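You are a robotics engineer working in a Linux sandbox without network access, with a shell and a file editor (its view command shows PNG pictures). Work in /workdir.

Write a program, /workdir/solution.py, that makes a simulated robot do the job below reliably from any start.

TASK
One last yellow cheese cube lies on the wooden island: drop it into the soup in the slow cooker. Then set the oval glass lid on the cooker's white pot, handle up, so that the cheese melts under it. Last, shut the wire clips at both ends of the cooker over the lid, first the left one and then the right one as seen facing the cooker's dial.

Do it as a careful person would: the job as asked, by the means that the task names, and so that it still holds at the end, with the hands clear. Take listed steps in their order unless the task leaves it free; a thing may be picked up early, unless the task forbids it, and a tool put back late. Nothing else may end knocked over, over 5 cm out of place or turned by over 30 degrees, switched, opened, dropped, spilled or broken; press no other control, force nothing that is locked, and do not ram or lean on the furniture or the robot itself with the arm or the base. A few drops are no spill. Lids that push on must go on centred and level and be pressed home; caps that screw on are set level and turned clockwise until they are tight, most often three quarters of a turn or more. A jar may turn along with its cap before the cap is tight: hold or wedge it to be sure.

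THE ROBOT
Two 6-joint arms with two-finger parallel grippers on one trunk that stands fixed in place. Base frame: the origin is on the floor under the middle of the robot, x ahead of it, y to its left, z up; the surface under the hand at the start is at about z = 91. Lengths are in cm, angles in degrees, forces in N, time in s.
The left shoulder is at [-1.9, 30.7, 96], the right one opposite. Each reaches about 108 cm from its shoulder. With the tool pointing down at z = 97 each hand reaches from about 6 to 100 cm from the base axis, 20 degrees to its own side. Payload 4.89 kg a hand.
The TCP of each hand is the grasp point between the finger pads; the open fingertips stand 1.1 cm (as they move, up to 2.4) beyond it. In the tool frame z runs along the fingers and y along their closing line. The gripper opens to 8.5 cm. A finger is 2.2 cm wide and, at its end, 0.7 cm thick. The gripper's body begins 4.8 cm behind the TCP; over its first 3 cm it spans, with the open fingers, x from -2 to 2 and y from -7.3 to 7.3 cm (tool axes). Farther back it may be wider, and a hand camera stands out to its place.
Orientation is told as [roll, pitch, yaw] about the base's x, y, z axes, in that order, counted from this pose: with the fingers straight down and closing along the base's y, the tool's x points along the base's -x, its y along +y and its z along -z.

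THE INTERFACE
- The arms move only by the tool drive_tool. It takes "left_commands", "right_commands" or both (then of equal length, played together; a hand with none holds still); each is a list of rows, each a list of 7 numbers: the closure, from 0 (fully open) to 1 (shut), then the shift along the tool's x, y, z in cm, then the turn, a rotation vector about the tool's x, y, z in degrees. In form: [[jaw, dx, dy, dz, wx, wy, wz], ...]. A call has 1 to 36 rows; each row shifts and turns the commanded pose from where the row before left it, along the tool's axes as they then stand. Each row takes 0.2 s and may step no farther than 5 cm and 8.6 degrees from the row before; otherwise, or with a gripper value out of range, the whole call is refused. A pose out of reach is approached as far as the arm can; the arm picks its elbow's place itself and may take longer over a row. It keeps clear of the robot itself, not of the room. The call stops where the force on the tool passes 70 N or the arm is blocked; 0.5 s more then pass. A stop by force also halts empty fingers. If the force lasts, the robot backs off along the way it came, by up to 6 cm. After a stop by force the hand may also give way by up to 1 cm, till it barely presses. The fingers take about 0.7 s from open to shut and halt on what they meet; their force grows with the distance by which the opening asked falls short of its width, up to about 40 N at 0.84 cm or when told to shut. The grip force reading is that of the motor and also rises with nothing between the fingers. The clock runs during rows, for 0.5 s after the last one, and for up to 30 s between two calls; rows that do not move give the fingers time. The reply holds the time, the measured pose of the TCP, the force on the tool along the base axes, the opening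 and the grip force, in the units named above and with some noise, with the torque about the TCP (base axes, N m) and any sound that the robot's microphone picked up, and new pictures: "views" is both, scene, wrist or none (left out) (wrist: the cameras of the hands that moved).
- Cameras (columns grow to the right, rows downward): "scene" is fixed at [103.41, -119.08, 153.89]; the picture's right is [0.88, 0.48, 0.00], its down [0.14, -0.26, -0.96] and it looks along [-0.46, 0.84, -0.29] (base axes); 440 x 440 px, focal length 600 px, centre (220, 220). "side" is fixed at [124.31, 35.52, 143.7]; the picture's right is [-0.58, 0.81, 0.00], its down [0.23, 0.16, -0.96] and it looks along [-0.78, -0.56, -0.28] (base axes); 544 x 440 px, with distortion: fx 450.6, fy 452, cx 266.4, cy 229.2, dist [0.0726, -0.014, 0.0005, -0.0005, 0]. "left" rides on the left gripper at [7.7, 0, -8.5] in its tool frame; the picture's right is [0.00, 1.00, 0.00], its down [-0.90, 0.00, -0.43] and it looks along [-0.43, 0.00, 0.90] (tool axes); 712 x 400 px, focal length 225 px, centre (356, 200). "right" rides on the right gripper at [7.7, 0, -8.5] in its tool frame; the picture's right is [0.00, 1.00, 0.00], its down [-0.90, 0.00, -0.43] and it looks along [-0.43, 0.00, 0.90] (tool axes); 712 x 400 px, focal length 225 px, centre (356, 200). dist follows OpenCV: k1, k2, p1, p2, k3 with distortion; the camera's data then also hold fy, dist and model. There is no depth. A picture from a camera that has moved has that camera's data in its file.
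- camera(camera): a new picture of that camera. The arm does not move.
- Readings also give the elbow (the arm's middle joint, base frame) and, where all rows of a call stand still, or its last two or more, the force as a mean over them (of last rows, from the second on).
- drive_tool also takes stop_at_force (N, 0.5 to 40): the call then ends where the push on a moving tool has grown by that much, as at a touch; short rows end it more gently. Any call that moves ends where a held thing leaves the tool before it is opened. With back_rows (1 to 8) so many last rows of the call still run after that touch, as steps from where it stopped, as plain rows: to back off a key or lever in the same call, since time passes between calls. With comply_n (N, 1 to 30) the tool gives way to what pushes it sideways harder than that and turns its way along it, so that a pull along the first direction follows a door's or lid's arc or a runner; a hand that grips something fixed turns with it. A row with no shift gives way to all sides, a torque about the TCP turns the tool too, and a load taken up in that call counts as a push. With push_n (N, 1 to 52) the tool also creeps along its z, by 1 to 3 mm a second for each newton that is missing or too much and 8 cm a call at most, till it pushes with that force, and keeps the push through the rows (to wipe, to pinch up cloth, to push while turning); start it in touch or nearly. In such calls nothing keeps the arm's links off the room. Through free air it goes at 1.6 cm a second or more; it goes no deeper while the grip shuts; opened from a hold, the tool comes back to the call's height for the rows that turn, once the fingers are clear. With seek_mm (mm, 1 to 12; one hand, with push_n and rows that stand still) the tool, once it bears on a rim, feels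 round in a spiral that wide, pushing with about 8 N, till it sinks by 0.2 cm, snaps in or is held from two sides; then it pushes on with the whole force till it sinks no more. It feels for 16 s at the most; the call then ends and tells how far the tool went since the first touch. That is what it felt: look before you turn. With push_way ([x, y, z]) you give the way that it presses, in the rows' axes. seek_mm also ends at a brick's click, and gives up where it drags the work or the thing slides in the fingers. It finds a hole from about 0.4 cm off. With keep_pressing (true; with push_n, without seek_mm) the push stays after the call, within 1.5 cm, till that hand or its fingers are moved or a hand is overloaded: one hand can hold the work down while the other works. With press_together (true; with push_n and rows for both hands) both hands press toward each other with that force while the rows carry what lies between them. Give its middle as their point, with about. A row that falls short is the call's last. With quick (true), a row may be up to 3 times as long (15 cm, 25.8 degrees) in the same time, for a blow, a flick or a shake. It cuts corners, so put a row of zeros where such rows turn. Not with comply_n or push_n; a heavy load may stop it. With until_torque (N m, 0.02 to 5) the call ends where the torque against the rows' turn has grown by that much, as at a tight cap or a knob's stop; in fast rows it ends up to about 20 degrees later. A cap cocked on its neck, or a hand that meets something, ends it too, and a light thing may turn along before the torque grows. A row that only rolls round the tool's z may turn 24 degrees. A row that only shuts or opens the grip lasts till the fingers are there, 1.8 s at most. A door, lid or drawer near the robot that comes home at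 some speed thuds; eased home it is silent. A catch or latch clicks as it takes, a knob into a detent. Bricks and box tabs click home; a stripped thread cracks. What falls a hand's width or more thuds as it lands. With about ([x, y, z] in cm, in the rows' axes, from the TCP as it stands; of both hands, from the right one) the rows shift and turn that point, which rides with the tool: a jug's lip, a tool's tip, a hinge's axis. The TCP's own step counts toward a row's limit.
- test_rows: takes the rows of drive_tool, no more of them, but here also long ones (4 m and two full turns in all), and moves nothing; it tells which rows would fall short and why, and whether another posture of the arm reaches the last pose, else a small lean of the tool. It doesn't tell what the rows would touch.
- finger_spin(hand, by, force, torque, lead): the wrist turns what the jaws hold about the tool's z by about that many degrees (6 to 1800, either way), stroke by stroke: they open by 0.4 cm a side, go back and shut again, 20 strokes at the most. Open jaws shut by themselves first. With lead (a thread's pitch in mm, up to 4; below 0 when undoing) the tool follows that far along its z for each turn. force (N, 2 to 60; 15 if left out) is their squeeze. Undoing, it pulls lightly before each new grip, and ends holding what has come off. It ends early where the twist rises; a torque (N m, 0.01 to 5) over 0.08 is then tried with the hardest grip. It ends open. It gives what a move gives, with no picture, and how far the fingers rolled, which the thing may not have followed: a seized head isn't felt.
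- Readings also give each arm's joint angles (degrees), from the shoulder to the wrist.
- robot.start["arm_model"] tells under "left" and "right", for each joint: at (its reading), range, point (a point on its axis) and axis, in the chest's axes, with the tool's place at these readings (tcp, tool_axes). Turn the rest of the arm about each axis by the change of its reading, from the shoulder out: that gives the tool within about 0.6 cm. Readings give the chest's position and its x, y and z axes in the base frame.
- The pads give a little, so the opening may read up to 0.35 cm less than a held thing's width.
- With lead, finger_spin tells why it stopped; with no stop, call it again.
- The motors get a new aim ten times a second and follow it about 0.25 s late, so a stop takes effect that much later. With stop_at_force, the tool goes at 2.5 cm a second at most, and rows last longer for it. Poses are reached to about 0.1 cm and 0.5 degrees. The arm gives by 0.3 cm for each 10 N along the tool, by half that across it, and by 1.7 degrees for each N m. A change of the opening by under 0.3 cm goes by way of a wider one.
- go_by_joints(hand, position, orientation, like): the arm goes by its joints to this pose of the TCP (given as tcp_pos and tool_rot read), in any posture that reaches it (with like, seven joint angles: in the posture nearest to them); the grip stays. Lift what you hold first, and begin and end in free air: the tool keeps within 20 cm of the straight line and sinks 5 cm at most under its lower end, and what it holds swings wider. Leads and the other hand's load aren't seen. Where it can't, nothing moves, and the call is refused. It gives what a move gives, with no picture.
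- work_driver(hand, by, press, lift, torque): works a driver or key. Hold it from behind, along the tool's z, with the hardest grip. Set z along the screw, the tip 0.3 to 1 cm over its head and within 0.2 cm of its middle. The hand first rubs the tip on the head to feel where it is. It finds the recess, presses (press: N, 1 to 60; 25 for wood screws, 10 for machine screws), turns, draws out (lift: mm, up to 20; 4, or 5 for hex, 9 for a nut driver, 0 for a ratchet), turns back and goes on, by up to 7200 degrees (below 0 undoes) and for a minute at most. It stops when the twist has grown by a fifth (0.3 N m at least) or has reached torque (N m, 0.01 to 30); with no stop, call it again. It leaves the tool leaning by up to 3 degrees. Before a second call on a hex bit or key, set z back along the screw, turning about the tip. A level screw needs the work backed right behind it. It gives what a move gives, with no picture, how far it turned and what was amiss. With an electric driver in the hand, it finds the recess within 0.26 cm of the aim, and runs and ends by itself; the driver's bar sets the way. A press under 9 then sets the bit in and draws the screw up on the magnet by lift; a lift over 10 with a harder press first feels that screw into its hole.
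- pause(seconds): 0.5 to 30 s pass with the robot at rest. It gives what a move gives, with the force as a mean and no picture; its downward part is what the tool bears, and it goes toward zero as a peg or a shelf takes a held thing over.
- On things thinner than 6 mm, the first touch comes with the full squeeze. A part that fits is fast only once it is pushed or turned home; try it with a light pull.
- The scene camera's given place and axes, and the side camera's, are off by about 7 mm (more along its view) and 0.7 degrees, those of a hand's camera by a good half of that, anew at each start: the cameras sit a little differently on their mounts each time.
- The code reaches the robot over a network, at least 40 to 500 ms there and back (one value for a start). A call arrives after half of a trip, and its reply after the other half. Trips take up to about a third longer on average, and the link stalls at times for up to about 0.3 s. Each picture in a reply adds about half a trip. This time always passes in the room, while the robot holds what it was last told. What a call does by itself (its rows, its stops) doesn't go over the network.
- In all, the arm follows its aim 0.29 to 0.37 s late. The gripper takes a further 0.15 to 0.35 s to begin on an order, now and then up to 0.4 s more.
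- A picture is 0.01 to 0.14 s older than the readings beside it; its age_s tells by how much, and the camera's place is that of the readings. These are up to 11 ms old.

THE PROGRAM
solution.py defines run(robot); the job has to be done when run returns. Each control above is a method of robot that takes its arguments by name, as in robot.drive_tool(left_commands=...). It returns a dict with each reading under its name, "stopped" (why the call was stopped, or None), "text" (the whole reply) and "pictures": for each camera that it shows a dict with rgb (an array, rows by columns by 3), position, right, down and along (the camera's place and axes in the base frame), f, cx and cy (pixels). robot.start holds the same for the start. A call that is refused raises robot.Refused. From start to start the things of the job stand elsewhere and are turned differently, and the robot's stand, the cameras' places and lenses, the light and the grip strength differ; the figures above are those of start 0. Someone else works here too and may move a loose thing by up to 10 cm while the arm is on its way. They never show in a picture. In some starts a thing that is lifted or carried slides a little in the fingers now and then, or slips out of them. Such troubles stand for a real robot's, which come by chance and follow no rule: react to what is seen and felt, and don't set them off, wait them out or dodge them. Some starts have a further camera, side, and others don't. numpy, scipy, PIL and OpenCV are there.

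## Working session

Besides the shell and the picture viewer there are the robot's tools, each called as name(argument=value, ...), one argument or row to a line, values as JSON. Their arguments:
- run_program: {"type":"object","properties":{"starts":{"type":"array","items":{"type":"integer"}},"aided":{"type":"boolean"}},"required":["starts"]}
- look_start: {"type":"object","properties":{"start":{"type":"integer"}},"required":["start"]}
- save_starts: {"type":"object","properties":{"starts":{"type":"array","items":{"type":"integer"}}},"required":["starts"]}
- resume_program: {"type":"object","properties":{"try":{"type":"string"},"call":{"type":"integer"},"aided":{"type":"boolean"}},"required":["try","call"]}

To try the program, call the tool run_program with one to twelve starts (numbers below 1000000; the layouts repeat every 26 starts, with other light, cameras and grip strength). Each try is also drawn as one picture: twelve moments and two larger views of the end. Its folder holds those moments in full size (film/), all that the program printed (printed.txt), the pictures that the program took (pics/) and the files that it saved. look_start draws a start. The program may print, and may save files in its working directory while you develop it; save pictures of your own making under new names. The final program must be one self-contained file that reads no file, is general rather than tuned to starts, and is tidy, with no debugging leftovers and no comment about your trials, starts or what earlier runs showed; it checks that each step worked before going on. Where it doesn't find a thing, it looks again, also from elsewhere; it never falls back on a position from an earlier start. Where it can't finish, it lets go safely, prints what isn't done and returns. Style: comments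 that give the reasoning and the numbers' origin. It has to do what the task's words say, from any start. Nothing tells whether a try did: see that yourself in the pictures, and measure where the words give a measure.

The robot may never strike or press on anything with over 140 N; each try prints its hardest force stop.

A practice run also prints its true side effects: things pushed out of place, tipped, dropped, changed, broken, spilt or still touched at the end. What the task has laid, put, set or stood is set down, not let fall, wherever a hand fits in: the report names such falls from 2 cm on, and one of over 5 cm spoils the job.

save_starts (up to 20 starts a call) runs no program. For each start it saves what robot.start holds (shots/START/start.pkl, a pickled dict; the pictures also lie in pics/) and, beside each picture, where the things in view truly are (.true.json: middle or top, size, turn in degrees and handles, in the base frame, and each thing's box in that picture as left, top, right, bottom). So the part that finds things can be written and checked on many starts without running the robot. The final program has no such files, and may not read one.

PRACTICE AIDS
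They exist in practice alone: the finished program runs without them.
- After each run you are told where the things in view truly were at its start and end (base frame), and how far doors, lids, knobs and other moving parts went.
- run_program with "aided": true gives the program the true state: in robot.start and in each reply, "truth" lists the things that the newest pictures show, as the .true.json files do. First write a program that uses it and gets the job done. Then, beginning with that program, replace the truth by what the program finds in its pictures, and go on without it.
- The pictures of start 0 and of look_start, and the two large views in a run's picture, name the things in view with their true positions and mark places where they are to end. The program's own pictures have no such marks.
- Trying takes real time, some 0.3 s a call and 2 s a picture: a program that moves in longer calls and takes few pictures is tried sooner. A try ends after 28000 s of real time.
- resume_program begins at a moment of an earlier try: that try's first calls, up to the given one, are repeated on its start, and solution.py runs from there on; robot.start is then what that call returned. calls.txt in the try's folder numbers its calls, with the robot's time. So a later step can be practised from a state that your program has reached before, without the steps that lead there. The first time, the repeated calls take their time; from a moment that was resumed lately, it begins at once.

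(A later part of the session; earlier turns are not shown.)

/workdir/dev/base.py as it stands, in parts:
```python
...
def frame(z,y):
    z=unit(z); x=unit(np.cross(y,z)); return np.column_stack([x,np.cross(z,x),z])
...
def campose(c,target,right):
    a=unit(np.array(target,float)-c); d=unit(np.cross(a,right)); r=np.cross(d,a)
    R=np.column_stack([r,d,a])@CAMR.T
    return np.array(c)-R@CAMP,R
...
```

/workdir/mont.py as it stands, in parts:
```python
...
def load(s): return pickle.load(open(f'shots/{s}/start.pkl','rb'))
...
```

View /workdir/v/a.png

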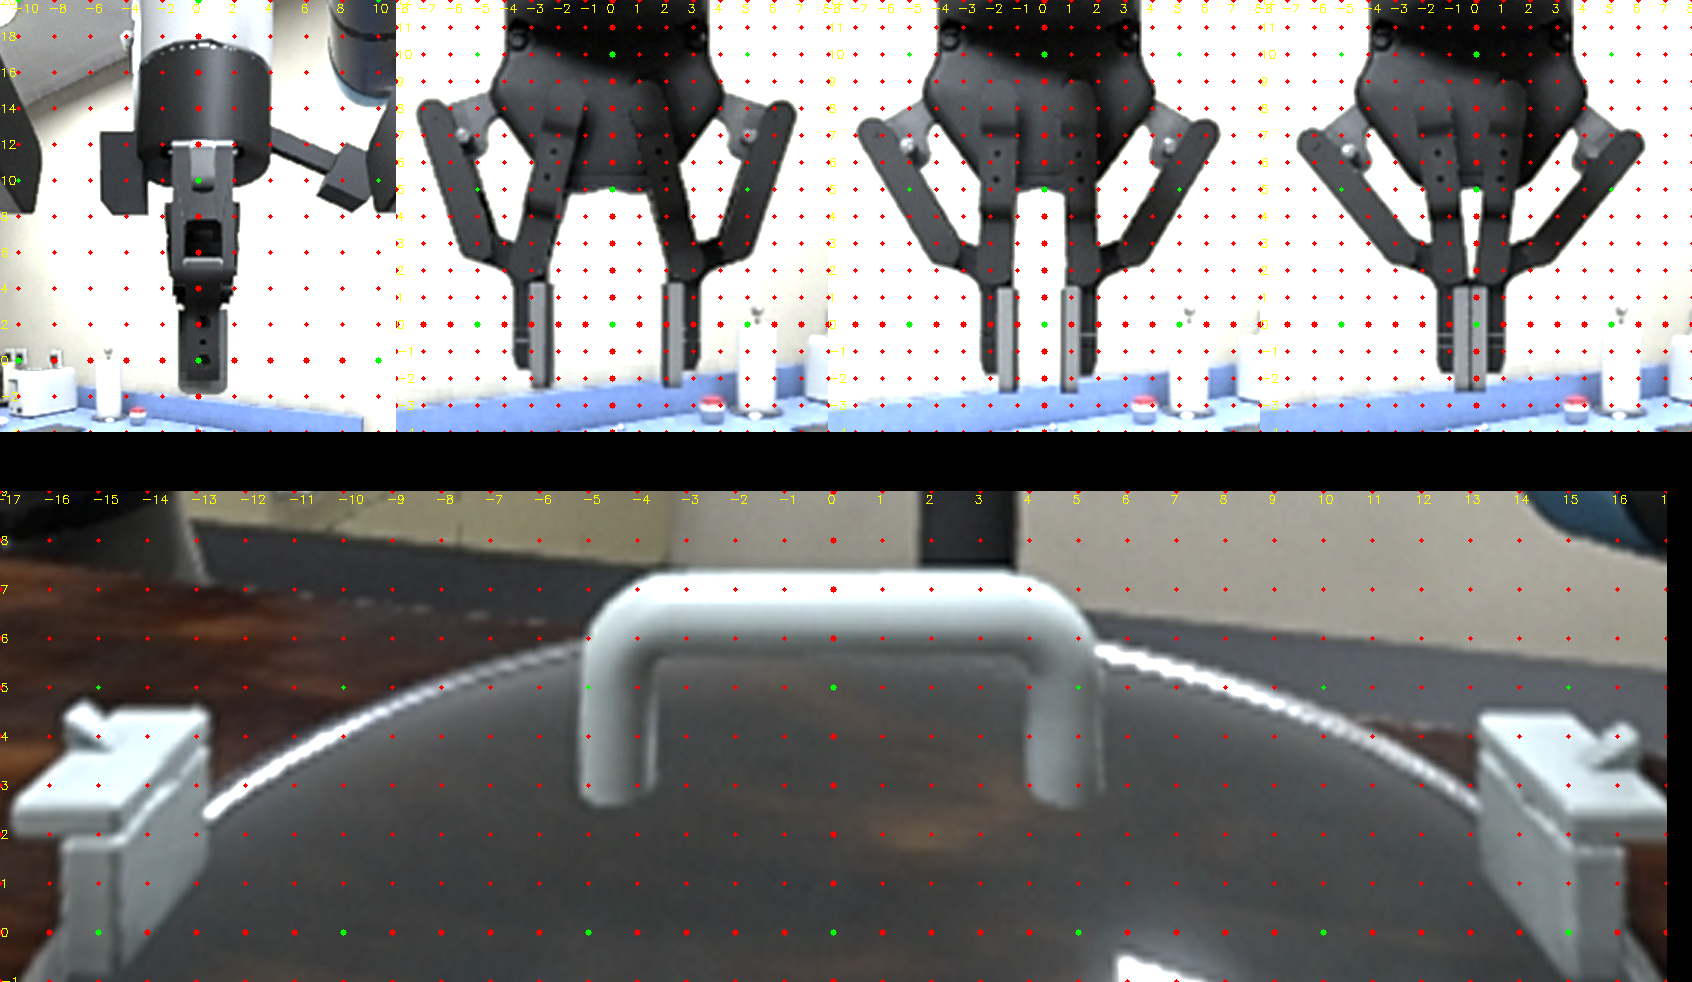

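View /workdir/v/b.png

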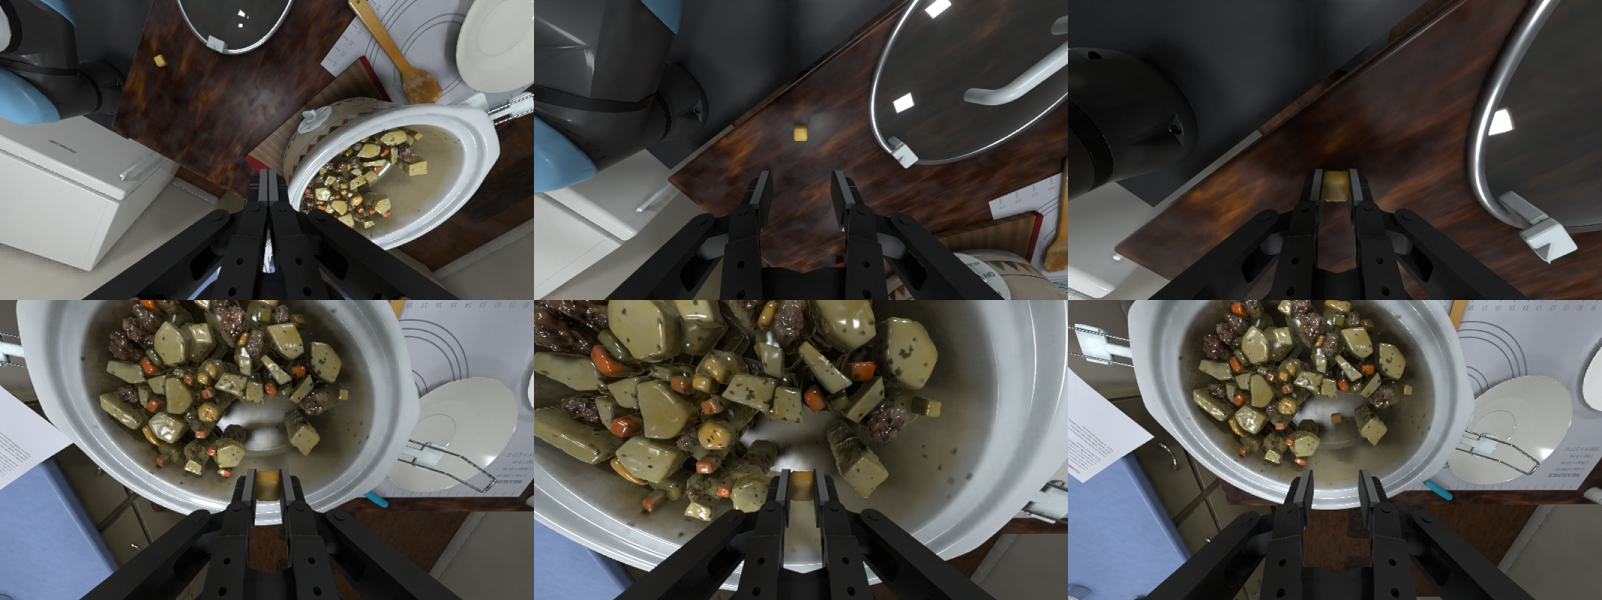

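```bash
cd /workdir; mkdir -p src; cat > src/a_head.py <<'E'
"""Cheese into the slow cooker, lid on, left clip shut, right clip shut.

Only the two hand cameras are used: they get close to the work, and the
errors of their mounts can be fitted together with the things they see.
Lengths are in cm, angles in degrees, forces in N, places in the base frame.
"""
import itertools

import cv2
import numpy as np
from scipy import ndimage, optimize
from scipy.spatial.transform import Rotation

# ---------------------------------------------------------------- dimensions
# The things' sizes were measured in rectified close-ups of the hand cameras.
TABLE = 91.0             # the island's top, as the robot's description gives it
ISLAND_FRONT = 52.0      # its near edge runs this far before the cooker's middle

CUBE = 1.8               # edge of the cheese cube

# Lid and pot share one frame: x along the long axis, towards the right clip,
# y away from the dial, z up from the seat that the lid's foot rests on.
SEAT = 20.8              # the seat's height over the island
RIM_TOP = 0.9            # the pot's rim stands this much over the seat
BAR_HEIGHT = 6.5         # the handle's bar, along x, over the lid's foot
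BAR_WIDTH = 1.5
BAR_OVER_GLASS = 3.3     # from the bar's middle down to the dome
# The clips' hinges.  They lie off the centre line, and so do the lid's
# catches, by the same amounts: the lid fits the clips one way round only.
HINGE = {"left": np.array([-18.75, -0.55, -1.5]),
         "right": np.array([18.75, -0.97, -1.5])}
CLIP_OPEN, CLIP_SHUT = 16.0, 90.0   # the lever's angle over the horizontal
CLIP_BACK = 0.55         # the thumb plate's back, behind the lever's line

FULL_GAP = 8.5
FINGER_TIP = 2.35        # nearly shut fingers end this far beyond the TCP
PAD_WIDTH, PAD_THICK = 2.2, 0.7
CAMERA_AT = np.array([7.7, 0.0, -8.5])      # in the tool frame
CAMERA_AXES = np.array([[0, 1, 0], [-0.9026, 0, -0.4305], [-0.4305, 0, 0.9026]]).T

UP = np.array([0.0, 0.0, 1.0])
TOOL_DOWN = np.diag([-1.0, 1.0, -1.0])      # the pose that tool_rot counts from


class Trouble(Exception):
    """A step can't be finished."""


# ------------------------------------------------------------------ geometry
def unit(v):
    v = np.asarray(v, float)
    return v / np.linalg.norm(v, axis=-1, keepdims=True)


def dot(a, b):
    return np.sum(a * b, axis=-1)


def wrap(angle):
    return (angle + 180.0) % 360.0 - 180.0


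def heading(angle):
    a = np.radians(angle)
    return np.stack([np.cos(a), np.sin(a), np.zeros_like(a)], axis=-1)


def turn(axis, angle):
    """Rotation matrix (or matrices, for several angles) about an axis."""
    return Rotation.from_rotvec(np.multiply.outer(np.radians(angle), axis)).as_matrix()


def angle_between(a, b):
    return np.degrees(Rotation.from_matrix(a.T @ b).magnitude())


def pointing(azimuth, tilt):
    """A direction that leans from straight down towards an azimuth."""
    return heading(azimuth) * np.sin(np.radians(tilt)) - UP * np.cos(np.radians(tilt))


def tool_axes(along, closing):
    """The tool's axes for fingers along one direction, closing along another."""
    x = unit(np.cross(closing, along))
    return np.column_stack([x, np.cross(along, x), along])


class Pose:
    """A place with axes: of a tool, a camera or a thing."""

    def __init__(self, p, R):
        self.p, self.R = np.asarray(p, float), np.asarray(R, float)

    @classmethod
    def level(cls, x, y, z, yaw):
        return cls([x, y, z], turn(UP, yaw))

    @property
    def yaw(self):
        return np.degrees(np.arctan2(self.R[1, 0], self.R[0, 0]))

    @property
    def tilt(self):
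        return np.degrees(np.arccos(min(1.0, abs(self.R[2, 2]))))

    def __matmul__(self, other):
        return Pose(self.p + self.R @ other.p, self.R @ other.R)

    def inverse(self):
        return Pose(-self.R.T @ self.p, self.R.T)

    def out(self, points):
        """From this frame into the outer one."""
        return np.asarray(points) @ self.R.T + self.p

    def into(self, points):
        return (np.asarray(points) - self.p) @ self.R

    def shifted(self, by):
        return Pose(self.p + by, self.R)

    def backed(self, by):
        """Drawn back along its own z."""
        return self.shifted(-by * self.R[:, 2])

    def nudged(self, six):
        """Shifted (cm) and turned (degrees) a little along its own axes."""
        return self @ Pose(six[:3], Rotation.from_rotvec(six[3:], degrees=True).as_matrix())


def line(a, b, step=4.0, extra_twist=0.0):
    """Poses from a (left out) to b, close enough together to be rows.

    The fingers swing the shortest way while the tool twists about them;
    extra_twist (a full turn) takes that twist the other way round.
    """
    axis = np.cross(a.R[:, 2], b.R[:, 2])
    swing = np.degrees(np.arctan2(np.linalg.norm(axis), a.R[:, 2] @ b.R[:, 2]))
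    axis = unit(axis) if swing > 1e-4 else UP
    rest = (turn(axis, swing) @ a.R).T @ b.R
    twist = np.degrees(np.arctan2(rest[1, 0], rest[0, 0])) + extra_twist
    # Rows may be 5 cm and 8.6 degrees long.
    n = int(max(np.linalg.norm(b.p - a.p) / step, np.hypot(swing, twist) / 7.5)) + 1
    t = np.arange(1, n + 1) / n
    axes = turn(axis, swing * t) @ a.R @ turn(UP, twist * t)
    return [Pose(a.p + (b.p - a.p) * s, R) for s, R in zip(t, axes)]


def lines(poses, step=4.0):
    return [pose for a, b in zip(poses, poses[1:]) for pose in line(a, b, step)]


E
cat > src/b_arm.py <<'E'
# ------------------------------------------------------------------ the arms
class Column:
    """An obstacle: an upright oval column that ends at a height."""

    def __init__(self, pose, centre, half_axes, top):
        self.frame = Pose.level(*pose.out([*centre, top]), pose.yaw)
        self.half_axes = np.array(half_axes, float)

    def distance(self, points):
        local = self.frame.into(points)
        scaled = local[..., :2] / self.half_axes
        size = np.linalg.norm(scaled, axis=-1)
        # First-order distance to an ellipse.
        beside = size * (size - 1) / (np.linalg.norm(scaled / self.half_axes, axis=-1) + 1e-9)
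        above = local[..., 2]
        return np.where((beside > 0) & (above > 0), np.hypot(beside, above),
                        np.maximum(beside, above))


def cooker_columns(pot, clips=True):
    """Body, dial and (with their handles) the two clips."""
    columns = [Column(pot, (0, 0), (18.0, 14.3), RIM_TOP), Column(pot, (0, -14), (4, 3), -10)]
    if clips:
        columns += [Column(pot, (side * 20.5, -0.75), (4.5, 4.5), 4.7) for side in (-1, 1)]
    return columns


def lid_columns(lid):
    """Glass, handle and the two catches."""
    return [Column(lid, (0, 0), (15.2, 12.3), 2.5), Column(lid, (0, 0), (5.2, 1.5), 7.4),
            *(Column(lid, (side * 14.3, -0.75), (1.8, 2.0), 4.4) for side in (-1, 1))]


class Room:
    """What an arm has to keep clear of."""

    def __init__(self, columns, island_front, balls):
        self.columns, self.island_front, self.balls = columns, island_front, balls

    def clearance(self, centres, radii):
        gaps = [centres[..., 2] - TABLE] + [c.distance(centres) for c in self.columns]
        others, other_radii = self.balls
        gaps.append((np.linalg.norm(centres[..., None, :] - others, axis=-1)
                     - other_radii).min(axis=-1))
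        return (np.min(gaps, axis=0) - radii).min()


class Arm:
    """One arm: its kinematics, its clearance and its moves."""

    # Balls (x, y, z, radius; tool frame) round the gripper's body, its
    # knuckles, the camera and the box opposite, from a side view of the hand.
    HAND = np.array([[0, 0, -9, 4.3], [0, 0, -14, 4.3], [0, 0, -19, 4.5], [0, 5.4, -7, 1.9],
                     [0, -5.4, -7, 1.9], [7.9, 0, -10, 2.3], [-4.2, 0, -10.5, 2.6]])
    # The shoulder's housing hangs as low as the island.  It ends 20.5 cm
    # beside the first axis and is 6 cm in radius.
    HOUSING = 20.5, 6.0

    def __init__(self, robot, name, state):
        self.robot, self.name, self.state = robot, name, state
        self.side = 1 if name == "left" else -1
        self.jaw = 1 - self.gap / FULL_GAP
        model = robot.start["arm_model"][name]
        chest = np.array(robot.start["chest position"])
        point, axis = np.array(model["point"]) + chest, np.array(model["axis"])
        tcp = np.array(model["tcp"]) + chest
        along = np.array(model["tool_axes"])[2]
        self.limits = np.array(model["range"])[[0, 1, 3, 4, 5, 6]]
        self.base = np.array([*point[0][:2], point[1][2]])

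        def across(v):
            return np.linalg.norm(v - axis[1] * (v @ axis[1]))

        self.upper, self.fore = across(point[3] - point[1]), across(point[4] - point[3])
        self.hand_length = (tcp - point[5]) @ along
        wrist = tcp - along * self.hand_length
        self.wrist_length = np.linalg.norm(wrist - point[5])
        self.offset = (wrist - self.base) @ axis[1]

    # Readings.
    @property
    def pose(self):
        rot = Rotation.from_euler("xyz", self.state[f"{self.name}_tool_rot"], degrees=True)
        return Pose(self.state[f"{self.name}_tcp_pos"], rot.as_matrix() @ TOOL_DOWN)

    @property
    def gap(self):
        return self.state[f"{self.name}_finger_gap"]

    @property
    def force(self):
        return np.array(self.state[f"{self.name}_ft_force"])

    @property
    def moment(self):
        return np.array(self.state[f"{self.name}_moment"])

    # Kinematics.
    def posture(self, path):
        """Joint angles, spare reach, and balls round the links, for each pose.

        Three parallel joints in the middle give a closed form; it keeps to
        the posture that the arms start in (elbow up, wrist not flipped).
        """
        p, R = np.array([pose.p for pose in path]), np.array([pose.R for pose in path])
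        along = R[:, :, 2]
        wrist = p - along * self.hand_length
        to_wrist = wrist - self.base
        radius = np.maximum(np.hypot(to_wrist[:, 0], to_wrist[:, 1]), 1e-6)
        swing = np.degrees(np.arctan2(to_wrist[:, 1], to_wrist[:, 0])
                           - np.arcsin(np.clip(self.offset / radius, -1, 1)))
        ahead, normal = heading(swing), heading(swing + 90)
        link = unit(np.cross(along, normal) + 1e-9)
        fore_end = wrist - link * self.wrist_length - normal * self.offset
        out, up = dot(fore_end - self.base, ahead), fore_end[:, 2] - self.base[2]
        span = np.hypot(out, up)
        bend = np.arccos(np.clip((span ** 2 - self.upper ** 2 - self.fore ** 2)
                                 / (2 * self.upper * self.fore), -1, 1))
        lean = np.arctan2(out, up) - np.arctan2(self.fore * np.sin(bend),
                                                self.upper + self.fore * np.cos(bend))
        pitch = lean + bend + np.arctan2(link[:, 2], dot(link, ahead))
        square = np.cross(link, along)
        roll = np.arctan2(dot(np.cross(square, R[:, :, 1]), along), dot(square, R[:, :, 1]))
        joints = np.column_stack([
            -self.side * swing, np.degrees(lean), np.degrees(bend), np.degrees(pitch),
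            np.degrees(np.arccos(np.clip(-self.side * dot(along, normal), -1, 1))),
            -self.side * np.degrees(np.unwrap(roll))])
        spare = np.minimum(self.upper + self.fore - span, radius - abs(self.offset) - 4)

        elbow = self.base + self.upper * (ahead * np.sin(lean)[:, None]
                                          + UP * np.cos(lean)[:, None])
        beside = normal * self.offset
        balls = [(elbow, 7), (elbow + beside, 7), (0.5 * elbow + 0.5 * fore_end, 5),
                 (0.25 * elbow + 0.75 * fore_end, 5), (fore_end, 6.5),
                 (fore_end + beside, 7), (wrist, 7)]
        balls += [(p + R @ ball[:3], ball[3]) for ball in self.HAND]
        return (joints, spare, np.stack([centre for centre, _ in balls], axis=1),
                np.array([size for _, size in balls], float))

    def margin(self, path, room, fingers=None):
        """The least room to spare along a path, in cm; below 0 it isn't safe.

        fingers is their opening where they too have to stay in free air.
        """
        joints, spare, centres, radii = self.posture(path)
        slack = np.minimum(joints - self.limits[:, 0], self.limits[:, 1] - joints).min()
        # The wrist whips round where its two outer axes line up (0 and 180),
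        # and the forearm nears the upper arm at a sharp elbow.
        slack = min(slack - 4, 68 - np.abs(joints[:, 4] - 90).max(), 156 - joints[:, 2].max())
        forward = np.radians(np.maximum(-joints[:, 0].min(), 0))
        housing = self.base[0] + self.HOUSING @ np.array([np.sin(forward), np.cos(forward)])
        # 1 cm of spare reach keeps the elbow bent by 18 degrees; 3 degrees
        # at a joint count as 1 cm.
        margins = [spare.min() - 1, slack / 3, room.island_front - housing - 0.5,
                   room.clearance(centres, radii) - 0.5]
        if fingers is not None:
            tips = np.array([[0, side * (fingers / 2 + out), z] for side in (-1, 1)
                             for out, z in ((0.4, 1.0), (2.0, -3.0))])
            margins.append(room.clearance(np.array([pose.out(tips) for pose in path]), 1.5) - 0.5)
        return min(margins)

    def route(self, start, goal, room):
        """A free way between two poses, and its margin."""
        # The last joint's range decides which way round the tool twists.
        roll = [self.posture([pose])[0][0, 5] for pose in (start, goal)]
        enough = min(2.0, self.margin([start], room, self.gap) - 0.3,
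                     self.margin([goal], room, self.gap) - 0.3)
        best = -np.inf, None
        for rise, back in itertools.product((0, 8, 16, 28, 40), (0, 12)):
            a, b = (pose.shifted([-back * (pose.p[0] > 55), 0,
                                  max(0, min(rise, 135 - pose.p[2]))]) for pose in (start, goal))
            for twist in (0, 360, -360):
                path = line(start, a)[:-1] + [a] + line(a, b, extra_twist=twist) + line(b, goal)
                rolls = self.posture([start] + path)[0][:, 5]
                if abs(rolls[-1] - rolls[0] - (roll[1] - roll[0])) < 90:
                    break
            margin = self.margin([start] + path, room, self.gap)
            if margin >= enough:
                return max(margin, enough + 0.3), path
            best = max(best, (margin, path), key=lambda option: option[0])
        return best

    # Moves.
    def rows(self, path):
        rows, last = [], self.pose
        for pose in path:
            step = last.inverse() @ pose
            rows.append([self.jaw, *step.p,
                         *Rotation.from_matrix(step.R).as_rotvec(degrees=True)])
            last = pose
        return [[float(value) for value in row] for row in rows]

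    def drive(self, rows, **options):
        """Plays rows; tells why they were stopped, or None."""
        for first in range(0, len(rows), 36):
            reply = self.robot.drive_tool(**{f"{self.name}_commands": rows[first:first + 36]},
                                          **options)
            self.state.update(reply)
            if reply["stopped"]:
                return reply["stopped"]
        return None

    def follow(self, path, **options):
        return self.drive(self.rows(path), **options)

    def move(self, goal, step=4.0, **options):
        return self.follow(line(self.pose, goal, step), **options)

    def settle(self, goal):
        """Works off the 0.2 cm or so that the joints' friction leaves."""
        for _ in range(3):
            if np.linalg.norm(self.pose.p - goal.p) < 0.08 and angle_between(self.pose.R, goal.R) < 0.25:
                break
            self.move(goal)

    def grip(self, gap):
        self.jaw = float(np.clip(1 - gap / FULL_GAP, 0, 1))
        self.drive([[self.jaw, 0, 0, 0, 0, 0, 0]])

    def rest(self, seconds=0.5):
        """Lets the arm come to rest; the force then reads as a mean."""
        self.state.update(self.robot.pause(seconds=seconds))

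    @property
    def parking(self):
        """Upright over its own shoulder, the hand turned away from the work."""
        along = pointing(90 * self.side, 40)
        return Pose([24, 45 * self.side, 146], tool_axes(along, [0, 1, 0]))


E
cat > dev/t.py <<'E'
import pickle,types
exec(open('src/a_head.py').read()+open('src/b_arm.py').read())
st=pickle.load(open('shots/0/start.pkl','rb'))
rb=types.SimpleNamespace(start=st)
for h in('left','right'):
    a=Arm(rb,h,dict(st)); print(a.upper,a.fore,a.hand_length,a.wrist_length,a.offset,a.base)
    print(a.posture([a.pose,a.parking])[0].round(1),st[h+'_joint angles'])
a=Arm(rb,'right',dict(st)); a.state['right_tcp_pos']=[59.3,-35.8,131.52]; a.state['right_tool_rot']=[-14.8,-66.5,20.5]
print(a.posture([a.pose])[0].round(1),'[-17.0, -20.2, 0.0, 116.3, 161.9, 70.3, -15.0]')
import sys; sys.path.insert(0,'dev'); import base
p,R=base.campose(np.array([28.4,1.9,94.8])+heading(13.)*24+UP*14,np.array([28.4,1.9,94.8])+UP*6,-heading(103.))
print(Arm(rb,'left',dict(st)).posture([Pose(p,R)])[0].round(1),'[  20.1   18.5   78.1   55.7   67.  -156. ]')
E
python3 dev/t.py
```

```text
42.49757684527445 39.19594491781845 24.20936799999998 9.998760836187435 -13.401941003026241 [ 6.01 41.99 96.  ]
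[[ 34.7   5.3  58.1  63.4  90.   34.7]
 [ -2.8 -25.3  66.   43.  129.9  -3.6]] [34.7, 5.4, 0.0, 58.0, 63.4, 90.0, 34.7]
42.501119073236715 39.19277225516099 24.200976999999988 10.008358583196115 13.396006204611478 [  6.01 -42.01  96.  ]
[[  0.7 -16.1  77.   61.   90.    0.7]
 [ -2.7 -25.3  66.   42.9 129.9  -3.5]] [0.7, -16.1, 0.0, 77.0, 61.0, 90.0, 0.7]
[[-17.1 -20.3 116.4 161.9  70.2 -15. ]] [-17.0, -20.2, 0.0, 116.3, 161.9, 70.3, -15.0]
[[  20.3   18.5   78.1   55.7   66.7 -155.5]] [  20.1   18.5   78.1   55.7   67.  -156. ]
```

```bash
cd /workdir; cat > src/d_plan.py <<'E'
# ------------------------------------------------------------------ planning
def best_of(options):
    """The option with the best (margin, cost): 2 cm to spare are plenty."""
    safe = [option for option in options if option[0] >= 0]
    return max(safe, key=lambda option: min(option[0], 2.0) - option[1], default=None)


def cube_grasps(cube):
    """(cost, tool pose) for pinching the cube by two opposite faces."""
    for quarter, tilt in itertools.product(range(4), (0, -12, 12, -24, 24)):
        azimuth = cube.yaw + 90 * quarter
        axes = tool_axes(pointing(azimuth, tilt), heading(azimuth + 90))
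        # The pads' lowest corner stays 0.3 cm over what the cube lies on.
        low = FINGER_TIP * np.cos(np.radians(tilt)) + PAD_WIDTH / 2 * np.sin(np.radians(abs(tilt)))
        tcp = cube.p - axes[:, 2] * (FINGER_TIP - 0.9)
        tcp[2] = cube.p[2] - CUBE_HEIGHT / 2 + 0.3 + low
        yield abs(tilt) / 20, Pose(tcp, axes)


def drop_poses(arm, spot):
    """(cost, tool pose) for letting the cube go just under the pot's rim."""
    azimuth = np.degrees(np.arctan2(*(spot - arm.base)[1::-1]))
    for tilt, rise, roll in itertools.product(range(0, 61, 10), (0, 1, 2, 3), (0, -25, 25)):
        # The closing line stays nearly level, or the cube might lie on a pad.
        axes = tool_axes(pointing(azimuth, tilt), heading(azimuth + 90)) @ turn(UP, roll)
        yield (tilt / 60 + rise / 3 + abs(roll) / 100,
               Pose(spot + UP * rise, axes).backed(FINGER_TIP - 0.7))


BAR_OPENING = 3.2        # leaves 0.85 cm on either side of the bar


def bar_grasps():
    """(cost, tool pose in the lid's frame) for pinching the handle's bar.

    The bar is round, so the fingers may come from any side.  Leaning them
    away from the robot is what lets the arm reach a far cooker.
    """
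    half = BAR_OPENING / 2
    corners = np.array([[x * wide, y * (half + thick), z] for x in (-1, 1) for y in (-1, 1)
                        for wide, thick, z in ((1.1, 0.65, FINGER_TIP), (0.6, 1.25, 1.75))])
    leans = [(90, 0)] + list(itertools.product(range(45, 136, 15), range(10, 58, 5)))
    for (azimuth, tilt), way in itertools.product(leans, (1, -1)):
        along = pointing(azimuth, tilt)
        axes = tool_axes(along, way * np.cross(along, [1, 0, 0]))
        # As deep between the pads as leaves the fingers 0.7 cm over the glass.
        excess = (corners @ -axes[2]).max() - (BAR_OVER_GLASS - 0.7)
        shallow = max(0.0, excess / -along[2])
        if shallow < 1.3:
            yield (tilt / 30 + abs(along[0]) * 1.5,
                   Pose(UP * BAR_HEIGHT, axes).backed(shallow))


CARRY, HOVER = 6.0, 2.4  # the lid's foot over the seat: past the open clips (4.5), over the rim


def lid_way(lid, pot, twist):
    """The lid's level way from where it is to just over the pot."""
    high = Pose.level(*lid.p[:2], max(lid.p[2], pot.p[2] + CARRY), lid.yaw)
    before = Pose(pot.out([0, -12, CARRY - 1]), pot.R)
    over = pot.shifted(UP * HOVER)
    if np.linalg.norm((lid.p - pot.p)[:2]) < 12:
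        return line(lid, over.shifted(UP * 1.5), 2) + line(over.shifted(UP * 1.5), over, extra_twist=twist)
    return line(lid, high) + line(high, before, 3, twist) + line(before, over, 3)


def clip_frame(pot, side):
    """Origin on the hinge, x outwards, y away from the dial, z up."""
    outward = np.sign(HINGE[side][0])
    return Pose(pot.out(HINGE[side]), pot.R * [outward, 1, 1])


def clip_stroke(pot, side, tilt, inward, flip):
    """Tool poses that lift a clip from below and lay it against its stop.

    The shut fingers serve as a rod, nearly along the hinge.  Pushing square
    to the lever from underneath can't jam, as a push from outside would at
    the open angle.  The rod crosses the thumb plate's near edge at the TCP.
    """
    frame = clip_frame(pot, side)
    along = frame.R @ pointing(90 + inward, tilt)
    outward = frame.R @ heading(inward)
    axes = tool_axes(along, np.cross(along, flip * outward))

    def rod(angle):
        # From the plate's end, 1.3 cm clear of the cooker's handle, to its middle.
        radius = np.interp(angle, (0, 60), (4.7, 3.9))
        behind = CLIP_BACK + np.interp(angle, (45, 90), (1.35, PAD_WIDTH / 2))
        c, s = np.cos(np.radians(angle)), np.sin(np.radians(angle))
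        return Pose(frame.out([radius * c + behind * s, -1.55, radius * s - behind * c]), axes)

    return [rod(angle) for angle in np.arange(0, CLIP_SHUT + 1, 7.5)]


E
sed -i 's/^CUBE = 1.8 .*/CUBE, CUBE_HEIGHT = 1.85, 1.6       # the cheese cube/' src/a_head.py
cat > dev/feas.py <<'E'
import pickle,types,json,glob,time,sys
exec(open('src/a_head.py').read()+open('src/b_arm.py').read()+open('src/d_plan.py').read())
rng=np.random.default_rng(0)
for s in range(26):
    st=pickle.load(open(f'shots/{s}/start.pkl','rb')); T={}
    for f in glob.glob(f'shots/{s}/pics/*.true.json'):
        for t in json.load(open(f))['things']: T.setdefault(t['name'],t)
    rb=types.SimpleNamespace(start=st); arms=[Arm(rb,h,dict(st)) for h in('left','right')]
    pot=Pose.level(*T['stoneware crock']['centre'][:2],111.8,-104); lid=Pose.level(*T['glass lid']['centre'][:2],91,T['glass lid']['yaw']); cube=Pose.level(*T['cheese cube']['centre'],T['cheese cube']['yaw'])
    if len(sys.argv)>1:
        lid=Pose.level(*(lid.p+heading(rng.uniform(0,360))*8)[:2],91,lid.yaw+rng.choice([0,180])); cube=cube.shifted(heading(rng.uniform(0,360))*8)
    def room(a,cols):
        o=arms[a is arms[0]]; _,_,c,r=o.posture([o.parking]); return Room(cols,pot.p[0]-52,(c[0],r))
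    t=time.time()
    o=[]
    for a in arms:
        R=room(a,cooker_columns(pot)+lid_columns(lid))
        d=best_of((a.margin([p,p.shifted(UP*4).backed(6)],R),c,p) for c,p in drop_poses(a,pot.out([-3.5,3,-.6])))
        if d: o+=[(min(d[0],a.margin([g,g.backed(12)],R)),c+d[1],a.name,g.tilt,d[2].tilt,d[2].p[2]) for c,g in cube_grasps(cube)]
    b=best_of(o); out=f'{s:2d} cube '+('NONE' if b is None else '%.1f %s t%.0f drop t%.0f z%.1f'%(b[0],*b[2:]))
    o=[]
    for a in arms:
        R=room(a,cooker_columns(pot))
        tw0=wrap(pot.yaw-lid.yaw)
        ways=[(tw,[lid]+lid_way(lid,pot,tw)+[pot]) for tw in (0,-360*np.sign(tw0)) if abs(tw0+tw)<290]
        for c,g in bar_grasps():
            if a.margin([pot.shifted(UP*HOVER)@g],R)<0: continue
            for tw,w in ways:
                o.append((a.margin([(lid@g).backed(12)]+[p@g for p in w]+[(pot@g).backed(8)],R),c+abs(tw0+tw)/200,a.name,g.tilt,np.degrees(np.arctan2(g.R[1,2],g.R[0,2])),tw0+tw))
    b=best_of(o); out+=' | lid '+('NONE %.1f'%max(x[0] for x in o) if b is None else '%.1f %s t%.0f az%.0f turn %.0f'%(b[0],*b[2:]))
    for side in('left','right'):
        o=[]
        for a in arms:
            R=room(a,cooker_columns(pot,False)+lid_columns(pot))
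            for tilt,inw,flip in itertools.product((55,65,75),(0,10,20),(1,-1)):
                k=clip_stroke(pot,side,tilt,inw,flip)
                o.append((a.margin([k[0].backed(8)]+k,R),abs(tilt-65)/20+inw/15+(flip<0),a.name,tilt,inw,flip))
        b=best_of(o); out+=f' | {side} '+('NONE %.1f'%max(x[0] for x in o) if b is None else '%.1f %s t%.0f in%.0f f%d'%(b[0],*b[2:]))
    print(out,'%.1fs'%(time.time()-t))
E
python3 dev/feas.py; python3 dev/feas.py moved | cut -d'|' -f1,2
```

```text
 0 cube 3.9 right t0 drop t10 z112.8 | lid 5.5 right t10 az90 turn 153 | left 2.5 left t65 in0 f1 | right 2.8 right t65 in0 f1 0.9s
 1 cube 1.6 right t0 drop t10 z112.8 | lid 3.7 right t10 az90 turn -14 | left 2.5 left t65 in0 f1 | right 2.8 right t65 in0 f1 0.5s
 2 cube 2.4 right t0 drop t10 z112.8 | lid 3.7 right t10 az90 turn -104 | left 2.5 left t65 in0 f1 | right 2.8 right t65 in0 f1 0.9s
 3 cube 3.0 right t0 drop t10 z112.8 | lid 5.5 right t10 az90 turn -20 | left 2.5 left t65 in0 f1 | right 2.8 right t65 in0 f1 0.4s
 4 cube 3.7 right t0 drop t10 z112.8 | lid 3.7 right t10 az90 turn -14 | left 2.5 left t65 in0 f1 | right 2.8 right t65 in0 f1 0.6s
 5 cube 3.2 right t0 drop t10 z112.8 | lid 3.7 right t10 az90 turn 171 | left 2.5 left t65 in0 f1 | right 2.8 right t65 in0 f1 0.8s
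 6 cube 0.7 right t0 drop t50 z115.3 | lid 2.3 right t50 az105 turn -14 | left 2.5 left t65 in0 f1 | right 2.8 right t65 in0 f1 0.3s
 7 cube 1.8 left t0 drop t30 z112.6 | lid 2.8 left t25 az90 turn -19 | left 2.5 left t65 in0 f1 | right 2.3 left t65 in0 f1 0.5s
 8 cube 0.7 right t0 drop t50 z115.3 | lid NONE -9.5 | left 2.5 left t65 in0 f1 | right 2.8 right t65 in0 f1 0.4s
 9 cube 1.8 left t0 drop t30 z112.6 | lid 2.8 left t25 az90 turn -20 | left 2.5 left t65 in0 f1 | right 2.3 left t65 in0 f1 0.5s
10 cube 3.7 right t0 drop t20 z112.8 | lid 4.3 right t20 az90 turn -14 | left 2.5 left t65 in0 f1 | right 2.8 right t65 in0 f1 0.5s
11 cube 1.8 right t0 drop t30 z112.6 | lid 2.5 right t25 az90 turn -21 | left 2.5 left t65 in0 f1 | right 2.8 right t65 in0 f1 0.4s
12 cube 3.7 right t0 drop t20 z112.8 | lid 2.0 right t10 az90 turn 162 | left 2.5 left t65 in0 f1 | right 2.8 right t65 in0 f1 0.7s
13 cube 1.8 right t0 drop t30 z112.6 | lid 2.5 right t25 az90 turn -104 | left 2.5 left t65 in0 f1 | right 2.8 right t65 in0 f1 0.6s
14 cube 3.7 right t0 drop t10 z112.8 | lid 3.7 right t10 az90 turn 162 | left 2.5 left t65 in0 f1 | right 2.8 right t65 in0 f1 1.0s
15 cube 1.8 left t0 drop t30 z112.6 | lid 2.8 left t25 az90 turn -178 | left 2.5 left t65 in0 f1 | right 2.3 left t65 in0 f1 0.7s
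16 cube 3.7 right t0 drop t10 z112.8 | lid 3.7 right t10 az90 turn 163 | left 2.5 left t65 in0 f1 | right 2.8 right t65 in0 f1 0.9s
17 cube 2.3 right t0 drop t20 z112.8 | lid 3.0 right t20 az105 turn -14 | left 2.5 left t65 in0 f1 | right 2.8 right t65 in0 f1 0.4s
18 cube 3.4 right t0 drop t10 z112.8 | lid 3.7 right t10 az90 turn -11 | left 2.5 left t65 in0 f1 | right 2.8 right t65 in0 f1 0.5s
19 cube 3.8 right t0 drop t10 z112.8 | lid 3.7 right t10 az90 turn 159 | left 2.5 left t65 in0 f1 | right 2.8 right t65 in0 f1 0.9s
20 cube 2.5 right t0 drop t10 z112.8 | lid 3.7 right t10 az90 turn 163 | left 2.5 left t65 in0 f1 | right 2.8 right t65 in0 f1 1.0s
21 cube 3.7 right t0 drop t20 z112.8 | lid 2.7 right t15 az90 turn 164 | left 2.5 left t65 in0 f1 | right 2.8 right t65 in0 f1 1.0s
22 cube 1.2 right t12 drop t40 z114.5 | lid 3.7 left t45 az90 turn -97 | left 2.5 left t65 in0 f1 | right 2.8 left t65 in0 f1 0.6s
23 cube 1.8 right t0 drop t30 z112.6 | lid 2.6 right t30 az90 turn -11 | left 2.5 left t65 in0 f1 | right 2.8 right t65 in0 f1 0.5s
24 cube 2.5 right t0 drop t20 z112.8 | lid 2.0 right t10 az90 turn -14 | left 2.5 left t65 in0 f1 | right 2.8 right t65 in0 f1 0.6s
25 cube 3.8 right t0 drop t10 z112.8 | lid 3.7 right t10 az90 turn -18 | left 2.5 left t65 in0 f1 | right 2.8 right t65 in0 f1 0.7s
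 0 cube 3.1 right t0 drop t10 z112.8 | lid 5.5 right t10 az90 turn -27 
 1 cube 1.9 right t0 drop t10 z112.8 | lid 3.7 right t10 az90 turn -14 
 2 cube 3.8 right t0 drop t10 z112.8 | lid 3.7 right t10 az90 turn 76 
 3 cube 1.8 left t0 drop t30 z112.6 | lid 5.5 right t10 az90 turn 160 
 4 cube 3.7 right t0 drop t10 z112.8 | lid 3.7 right t10 az90 turn 166 
 5 cube 3.8 right t0 drop t10 z112.8 | lid 3.7 right t10 az90 turn 171 
 6 cube 0.7 right t0 drop t50 z115.3 | lid 2.3 right t50 az105 turn -14 
 7 cube 1.8 left t0 drop t30 z112.6 | lid 2.8 left t25 az90 turn 161 
 8 cube 0.7 right t0 drop t50 z115.3 | lid NONE -14.5 
 9 cube 1.8 left t0 drop t30 z112.6 | lid 2.8 left t25 az90 turn -20 
10 cube 3.7 right t0 drop t20 z112.8 | lid 4.3 right t20 az90 turn -14 
11 cube 1.8 right t0 drop t30 z112.6 | lid 2.5 right t25 az90 turn 159 
12 cube 2.9 right t0 drop t20 z112.8 | lid 2.0 right t10 az90 turn -18 
13 cube 1.8 right t0 drop t30 z112.6 | lid 2.5 right t25 az90 turn -104 
14 cube 3.7 right t0 drop t10 z112.8 | lid 3.7 right t10 az90 turn 162 
15 cube 1.8 left t0 drop t30 z112.6 | lid 2.8 left t25 az90 turn -178 
16 cube 1.9 left t0 drop t20 z112.8 | lid 3.7 right t10 az90 turn 163 
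17 cube 2.3 right t0 drop t20 z112.8 | lid 3.0 right t20 az105 turn -14 
18 cube 1.7 right t0 drop t10 z112.8 | lid 3.7 right t10 az90 turn -11 
19 cube 2.1 right t0 drop t10 z112.8 | lid 3.7 right t10 az90 turn 159 
20 cube 0.5 right t0 drop t10 z112.8 | lid 3.7 right t10 az90 turn 163 
21 cube 3.7 right t0 drop t20 z112.8 | lid 2.7 right t15 az90 turn 164 
22 cube 1.2 right t0 drop t40 z114.5 | lid 3.7 left t45 az90 turn 83 
23 cube 1.8 right t0 drop t30 z112.6 | lid 2.6 right t30 az90 turn -11 
24 cube 3.7 right t0 drop t20 z112.8 | lid 2.0 right t10 az90 turn 166 
25 cube 3.2 right t0 drop t10 z112.8 | lid 3.7 right t10 az90 turn -18 
```

```bash
cd /workdir; python3 - <<'E'
s=open('src/d_plan.py').read()
a=s.index("def lid_way("); b=s.index("def clip_frame")
s=s[:a]+'''def lid_ways(lid, pot):
    """(cost, poses) for the lid's level ways from where it is to just over the pot."""
    over = pot.shifted(UP * HOVER)
    before = Pose(pot.out([0, -12, CARRY - 1]), pot.R)
    shortest = wrap(pot.yaw - lid.yaw)
    if np.linalg.norm((lid.p - pot.p)[:2]) < 12 and abs(shortest) < 20:
        yield 0, lines([lid, Pose.level(*lid.p[:2], max(lid.p[2], over.p[2]), lid.yaw), over], 2)
        return

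    def raised(z, yaw):
        return Pose.level(*lid.p[:2], max(lid.p[2], z), yaw)

    # Turned 8 cm over the island it is over the utensils lying there, and the
    # arm reaches farther than higher up; but it needs its length beside the cooker.
    roomy = min(c.distance(lid.p) for c in cooker_columns(pot)) > 17.5
    for twist in (0, -360 * np.sign(shortest)):
        cost = abs(shortest + twist) / 200
        high = raised(pot.p[2] + CARRY, lid.yaw)
        yield cost, line(lid, high) + line(high, before, 3, twist) + line(before, over, 3)
        if roomy:
            low, turned = raised(TABLE + 8, lid.yaw), raised(TABLE + 8, pot.yaw)
            yield cost + 0.1, (line(lid, low) + line(low, turned, extra_twist=twist)
                               + lines([turned, raised(high.p[2], pot.yaw), before, over], 3))


'''+s[b:]
s=s.replace("(0, 1, 2, 3), (0, -25, 25)):","(0, 1, 2, 3),\n                                              (0, -25, 25, -155, 155)):").replace("rise / 3 + abs(roll) / 100","rise / 2 + abs(roll) / 200")
open('src/d_plan.py','w').write(s)
s=open('dev/feas.py').read()
s=s.replace("""        tw0=wrap(pot.yaw-lid.yaw)
        ways=[(tw,[lid]+lid_way(lid,pot,tw)+[pot]) for tw in (0,-360*np.sign(tw0)) if abs(tw0+tw)<290]
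""","""        ways=[(c,[lid]+w+[pot]) for c,w in lid_ways(lid,pot)]
""").replace("c+abs(tw0+tw)/200","c+tw").replace("tw0+tw))","tw*200))").replace("for s in range(26):","for s in (range(26) if len(sys.argv)==1 else [6,8,22]*8+[11,13,23,10,0]*2):")
open('dev/feas.py','w').write(s)
E
python3 dev/feas.py | cut -d'|' -f1,2 | sed -n '7,9p;23p'; python3 dev/feas.py moved | cut -d'|' -f1,2
```

```text
 6 cube 1.9 right t0 drop t50 z114.3 | lid 2.3 right t50 az105 turn 14 
 7 cube 2.2 left t0 drop t30 z112.6 | lid 2.8 left t25 az90 turn 19 
 8 cube 1.9 right t0 drop t50 z114.3 | lid NONE -3.9 
22 cube 1.3 right t12 drop t40 z112.5 | lid 3.7 left t45 az90 turn 97 
 6 cube NONE | lid NONE -2.9 
 8 cube 1.9 right t0 drop t50 z114.3 | lid NONE -10.1 
22 cube 1.3 right t0 drop t40 z112.5 | lid 3.7 left t45 az90 turn 83 
 6 cube 1.7 right t24 drop t50 z114.3 | lid 0.7 left t55 az90 turn 186 
 8 cube 1.9 right t0 drop t50 z114.3 | lid 2.3 right t50 az105 turn 0 
22 cube 1.3 right t0 drop t40 z112.5 | lid 3.7 left t45 az90 turn 97 
 6 cube 1.9 right t0 drop t50 z114.3 | lid 2.3 right t50 az105 turn 14 
 8 cube 1.9 right t0 drop t50 z114.3 | lid 2.3 right t50 az105 turn 0 
22 cube 1.3 right t0 drop t40 z112.5 | lid 3.7 left t45 az90 turn 97 
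 6 cube 1.9 right t0 drop t50 z114.3 | lid 2.3 right t50 az105 turn 14 
 8 cube 1.9 right t12 drop t50 z114.3 | lid NONE -2.0 
22 cube 1.3 right t0 drop t40 z112.5 | lid 3.7 left t45 az90 turn 83 
 6 cube 1.7 right t24 drop t50 z114.3 | lid NONE -5.3 
 8 cube 1.9 right t0 drop t50 z114.3 | lid 0.5 right t45 az105 turn 200 
22 cube 1.3 right t0 drop t40 z112.5 | lid 3.7 left t45 az90 turn 97 
 6 cube 1.9 right t0 drop t50 z114.3 | lid 2.3 right t50 az105 turn 14 
 8 cube 1.9 right t0 drop t50 z114.3 | lid 1.6 right t50 az105 turn 200 
22 cube 1.3 right t0 drop t40 z112.5 | lid 3.7 left t45 az90 turn 97 
 6 cube 1.9 right t0 drop t50 z114.3 | lid 2.3 right t50 az105 turn 14 
 8 cube 1.9 right t0 drop t50 z114.3 | lid NONE -11.3 
22 cube 1.3 right t0 drop t40 z112.5 | lid 3.7 left t45 az90 turn 97 
 6 cube 1.9 right t0 drop t50 z114.3 | lid 2.3 right t50 az105 turn 14 
 8 cube 1.9 right t0 drop t50 z114.3 | lid 2.3 right t50 az105 turn 0 
22 cube 0.0 right t24 drop t40 z112.5 | lid 3.7 left t45 az90 turn 97 
11 cube 2.2 right t0 drop t30 z112.6 | lid 2.5 right t25 az90 turn 159 
13 cube 2.1 right t0 drop t30 z112.6 | lid 2.5 right t25 az90 turn 104 
23 cube 2.2 right t0 drop t30 z112.6 | lid 2.6 right t30 az90 turn 189 
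10 cube 3.7 right t0 drop t20 z112.8 | lid 4.3 right t20 az90 turn 14 
 0 cube 3.5 right t0 drop t10 z112.8 | lid 5.5 right t10 az90 turn 27 
11 cube 2.2 right t0 drop t30 z112.6 | lid 2.5 right t25 az90 turn 179 
13 cube 2.2 right t0 drop t30 z112.6 | lid 2.5 right t25 az90 turn 76 
23 cube 2.2 right t0 drop t30 z112.6 | lid 0.7 right t25 az105 turn 189 
10 cube 3.7 right t0 drop t20 z112.8 | lid 4.3 right t20 az90 turn 14 
 0 cube 3.9 right t0 drop t10 z112.8 | lid 5.5 right t10 az90 turn 153 
```

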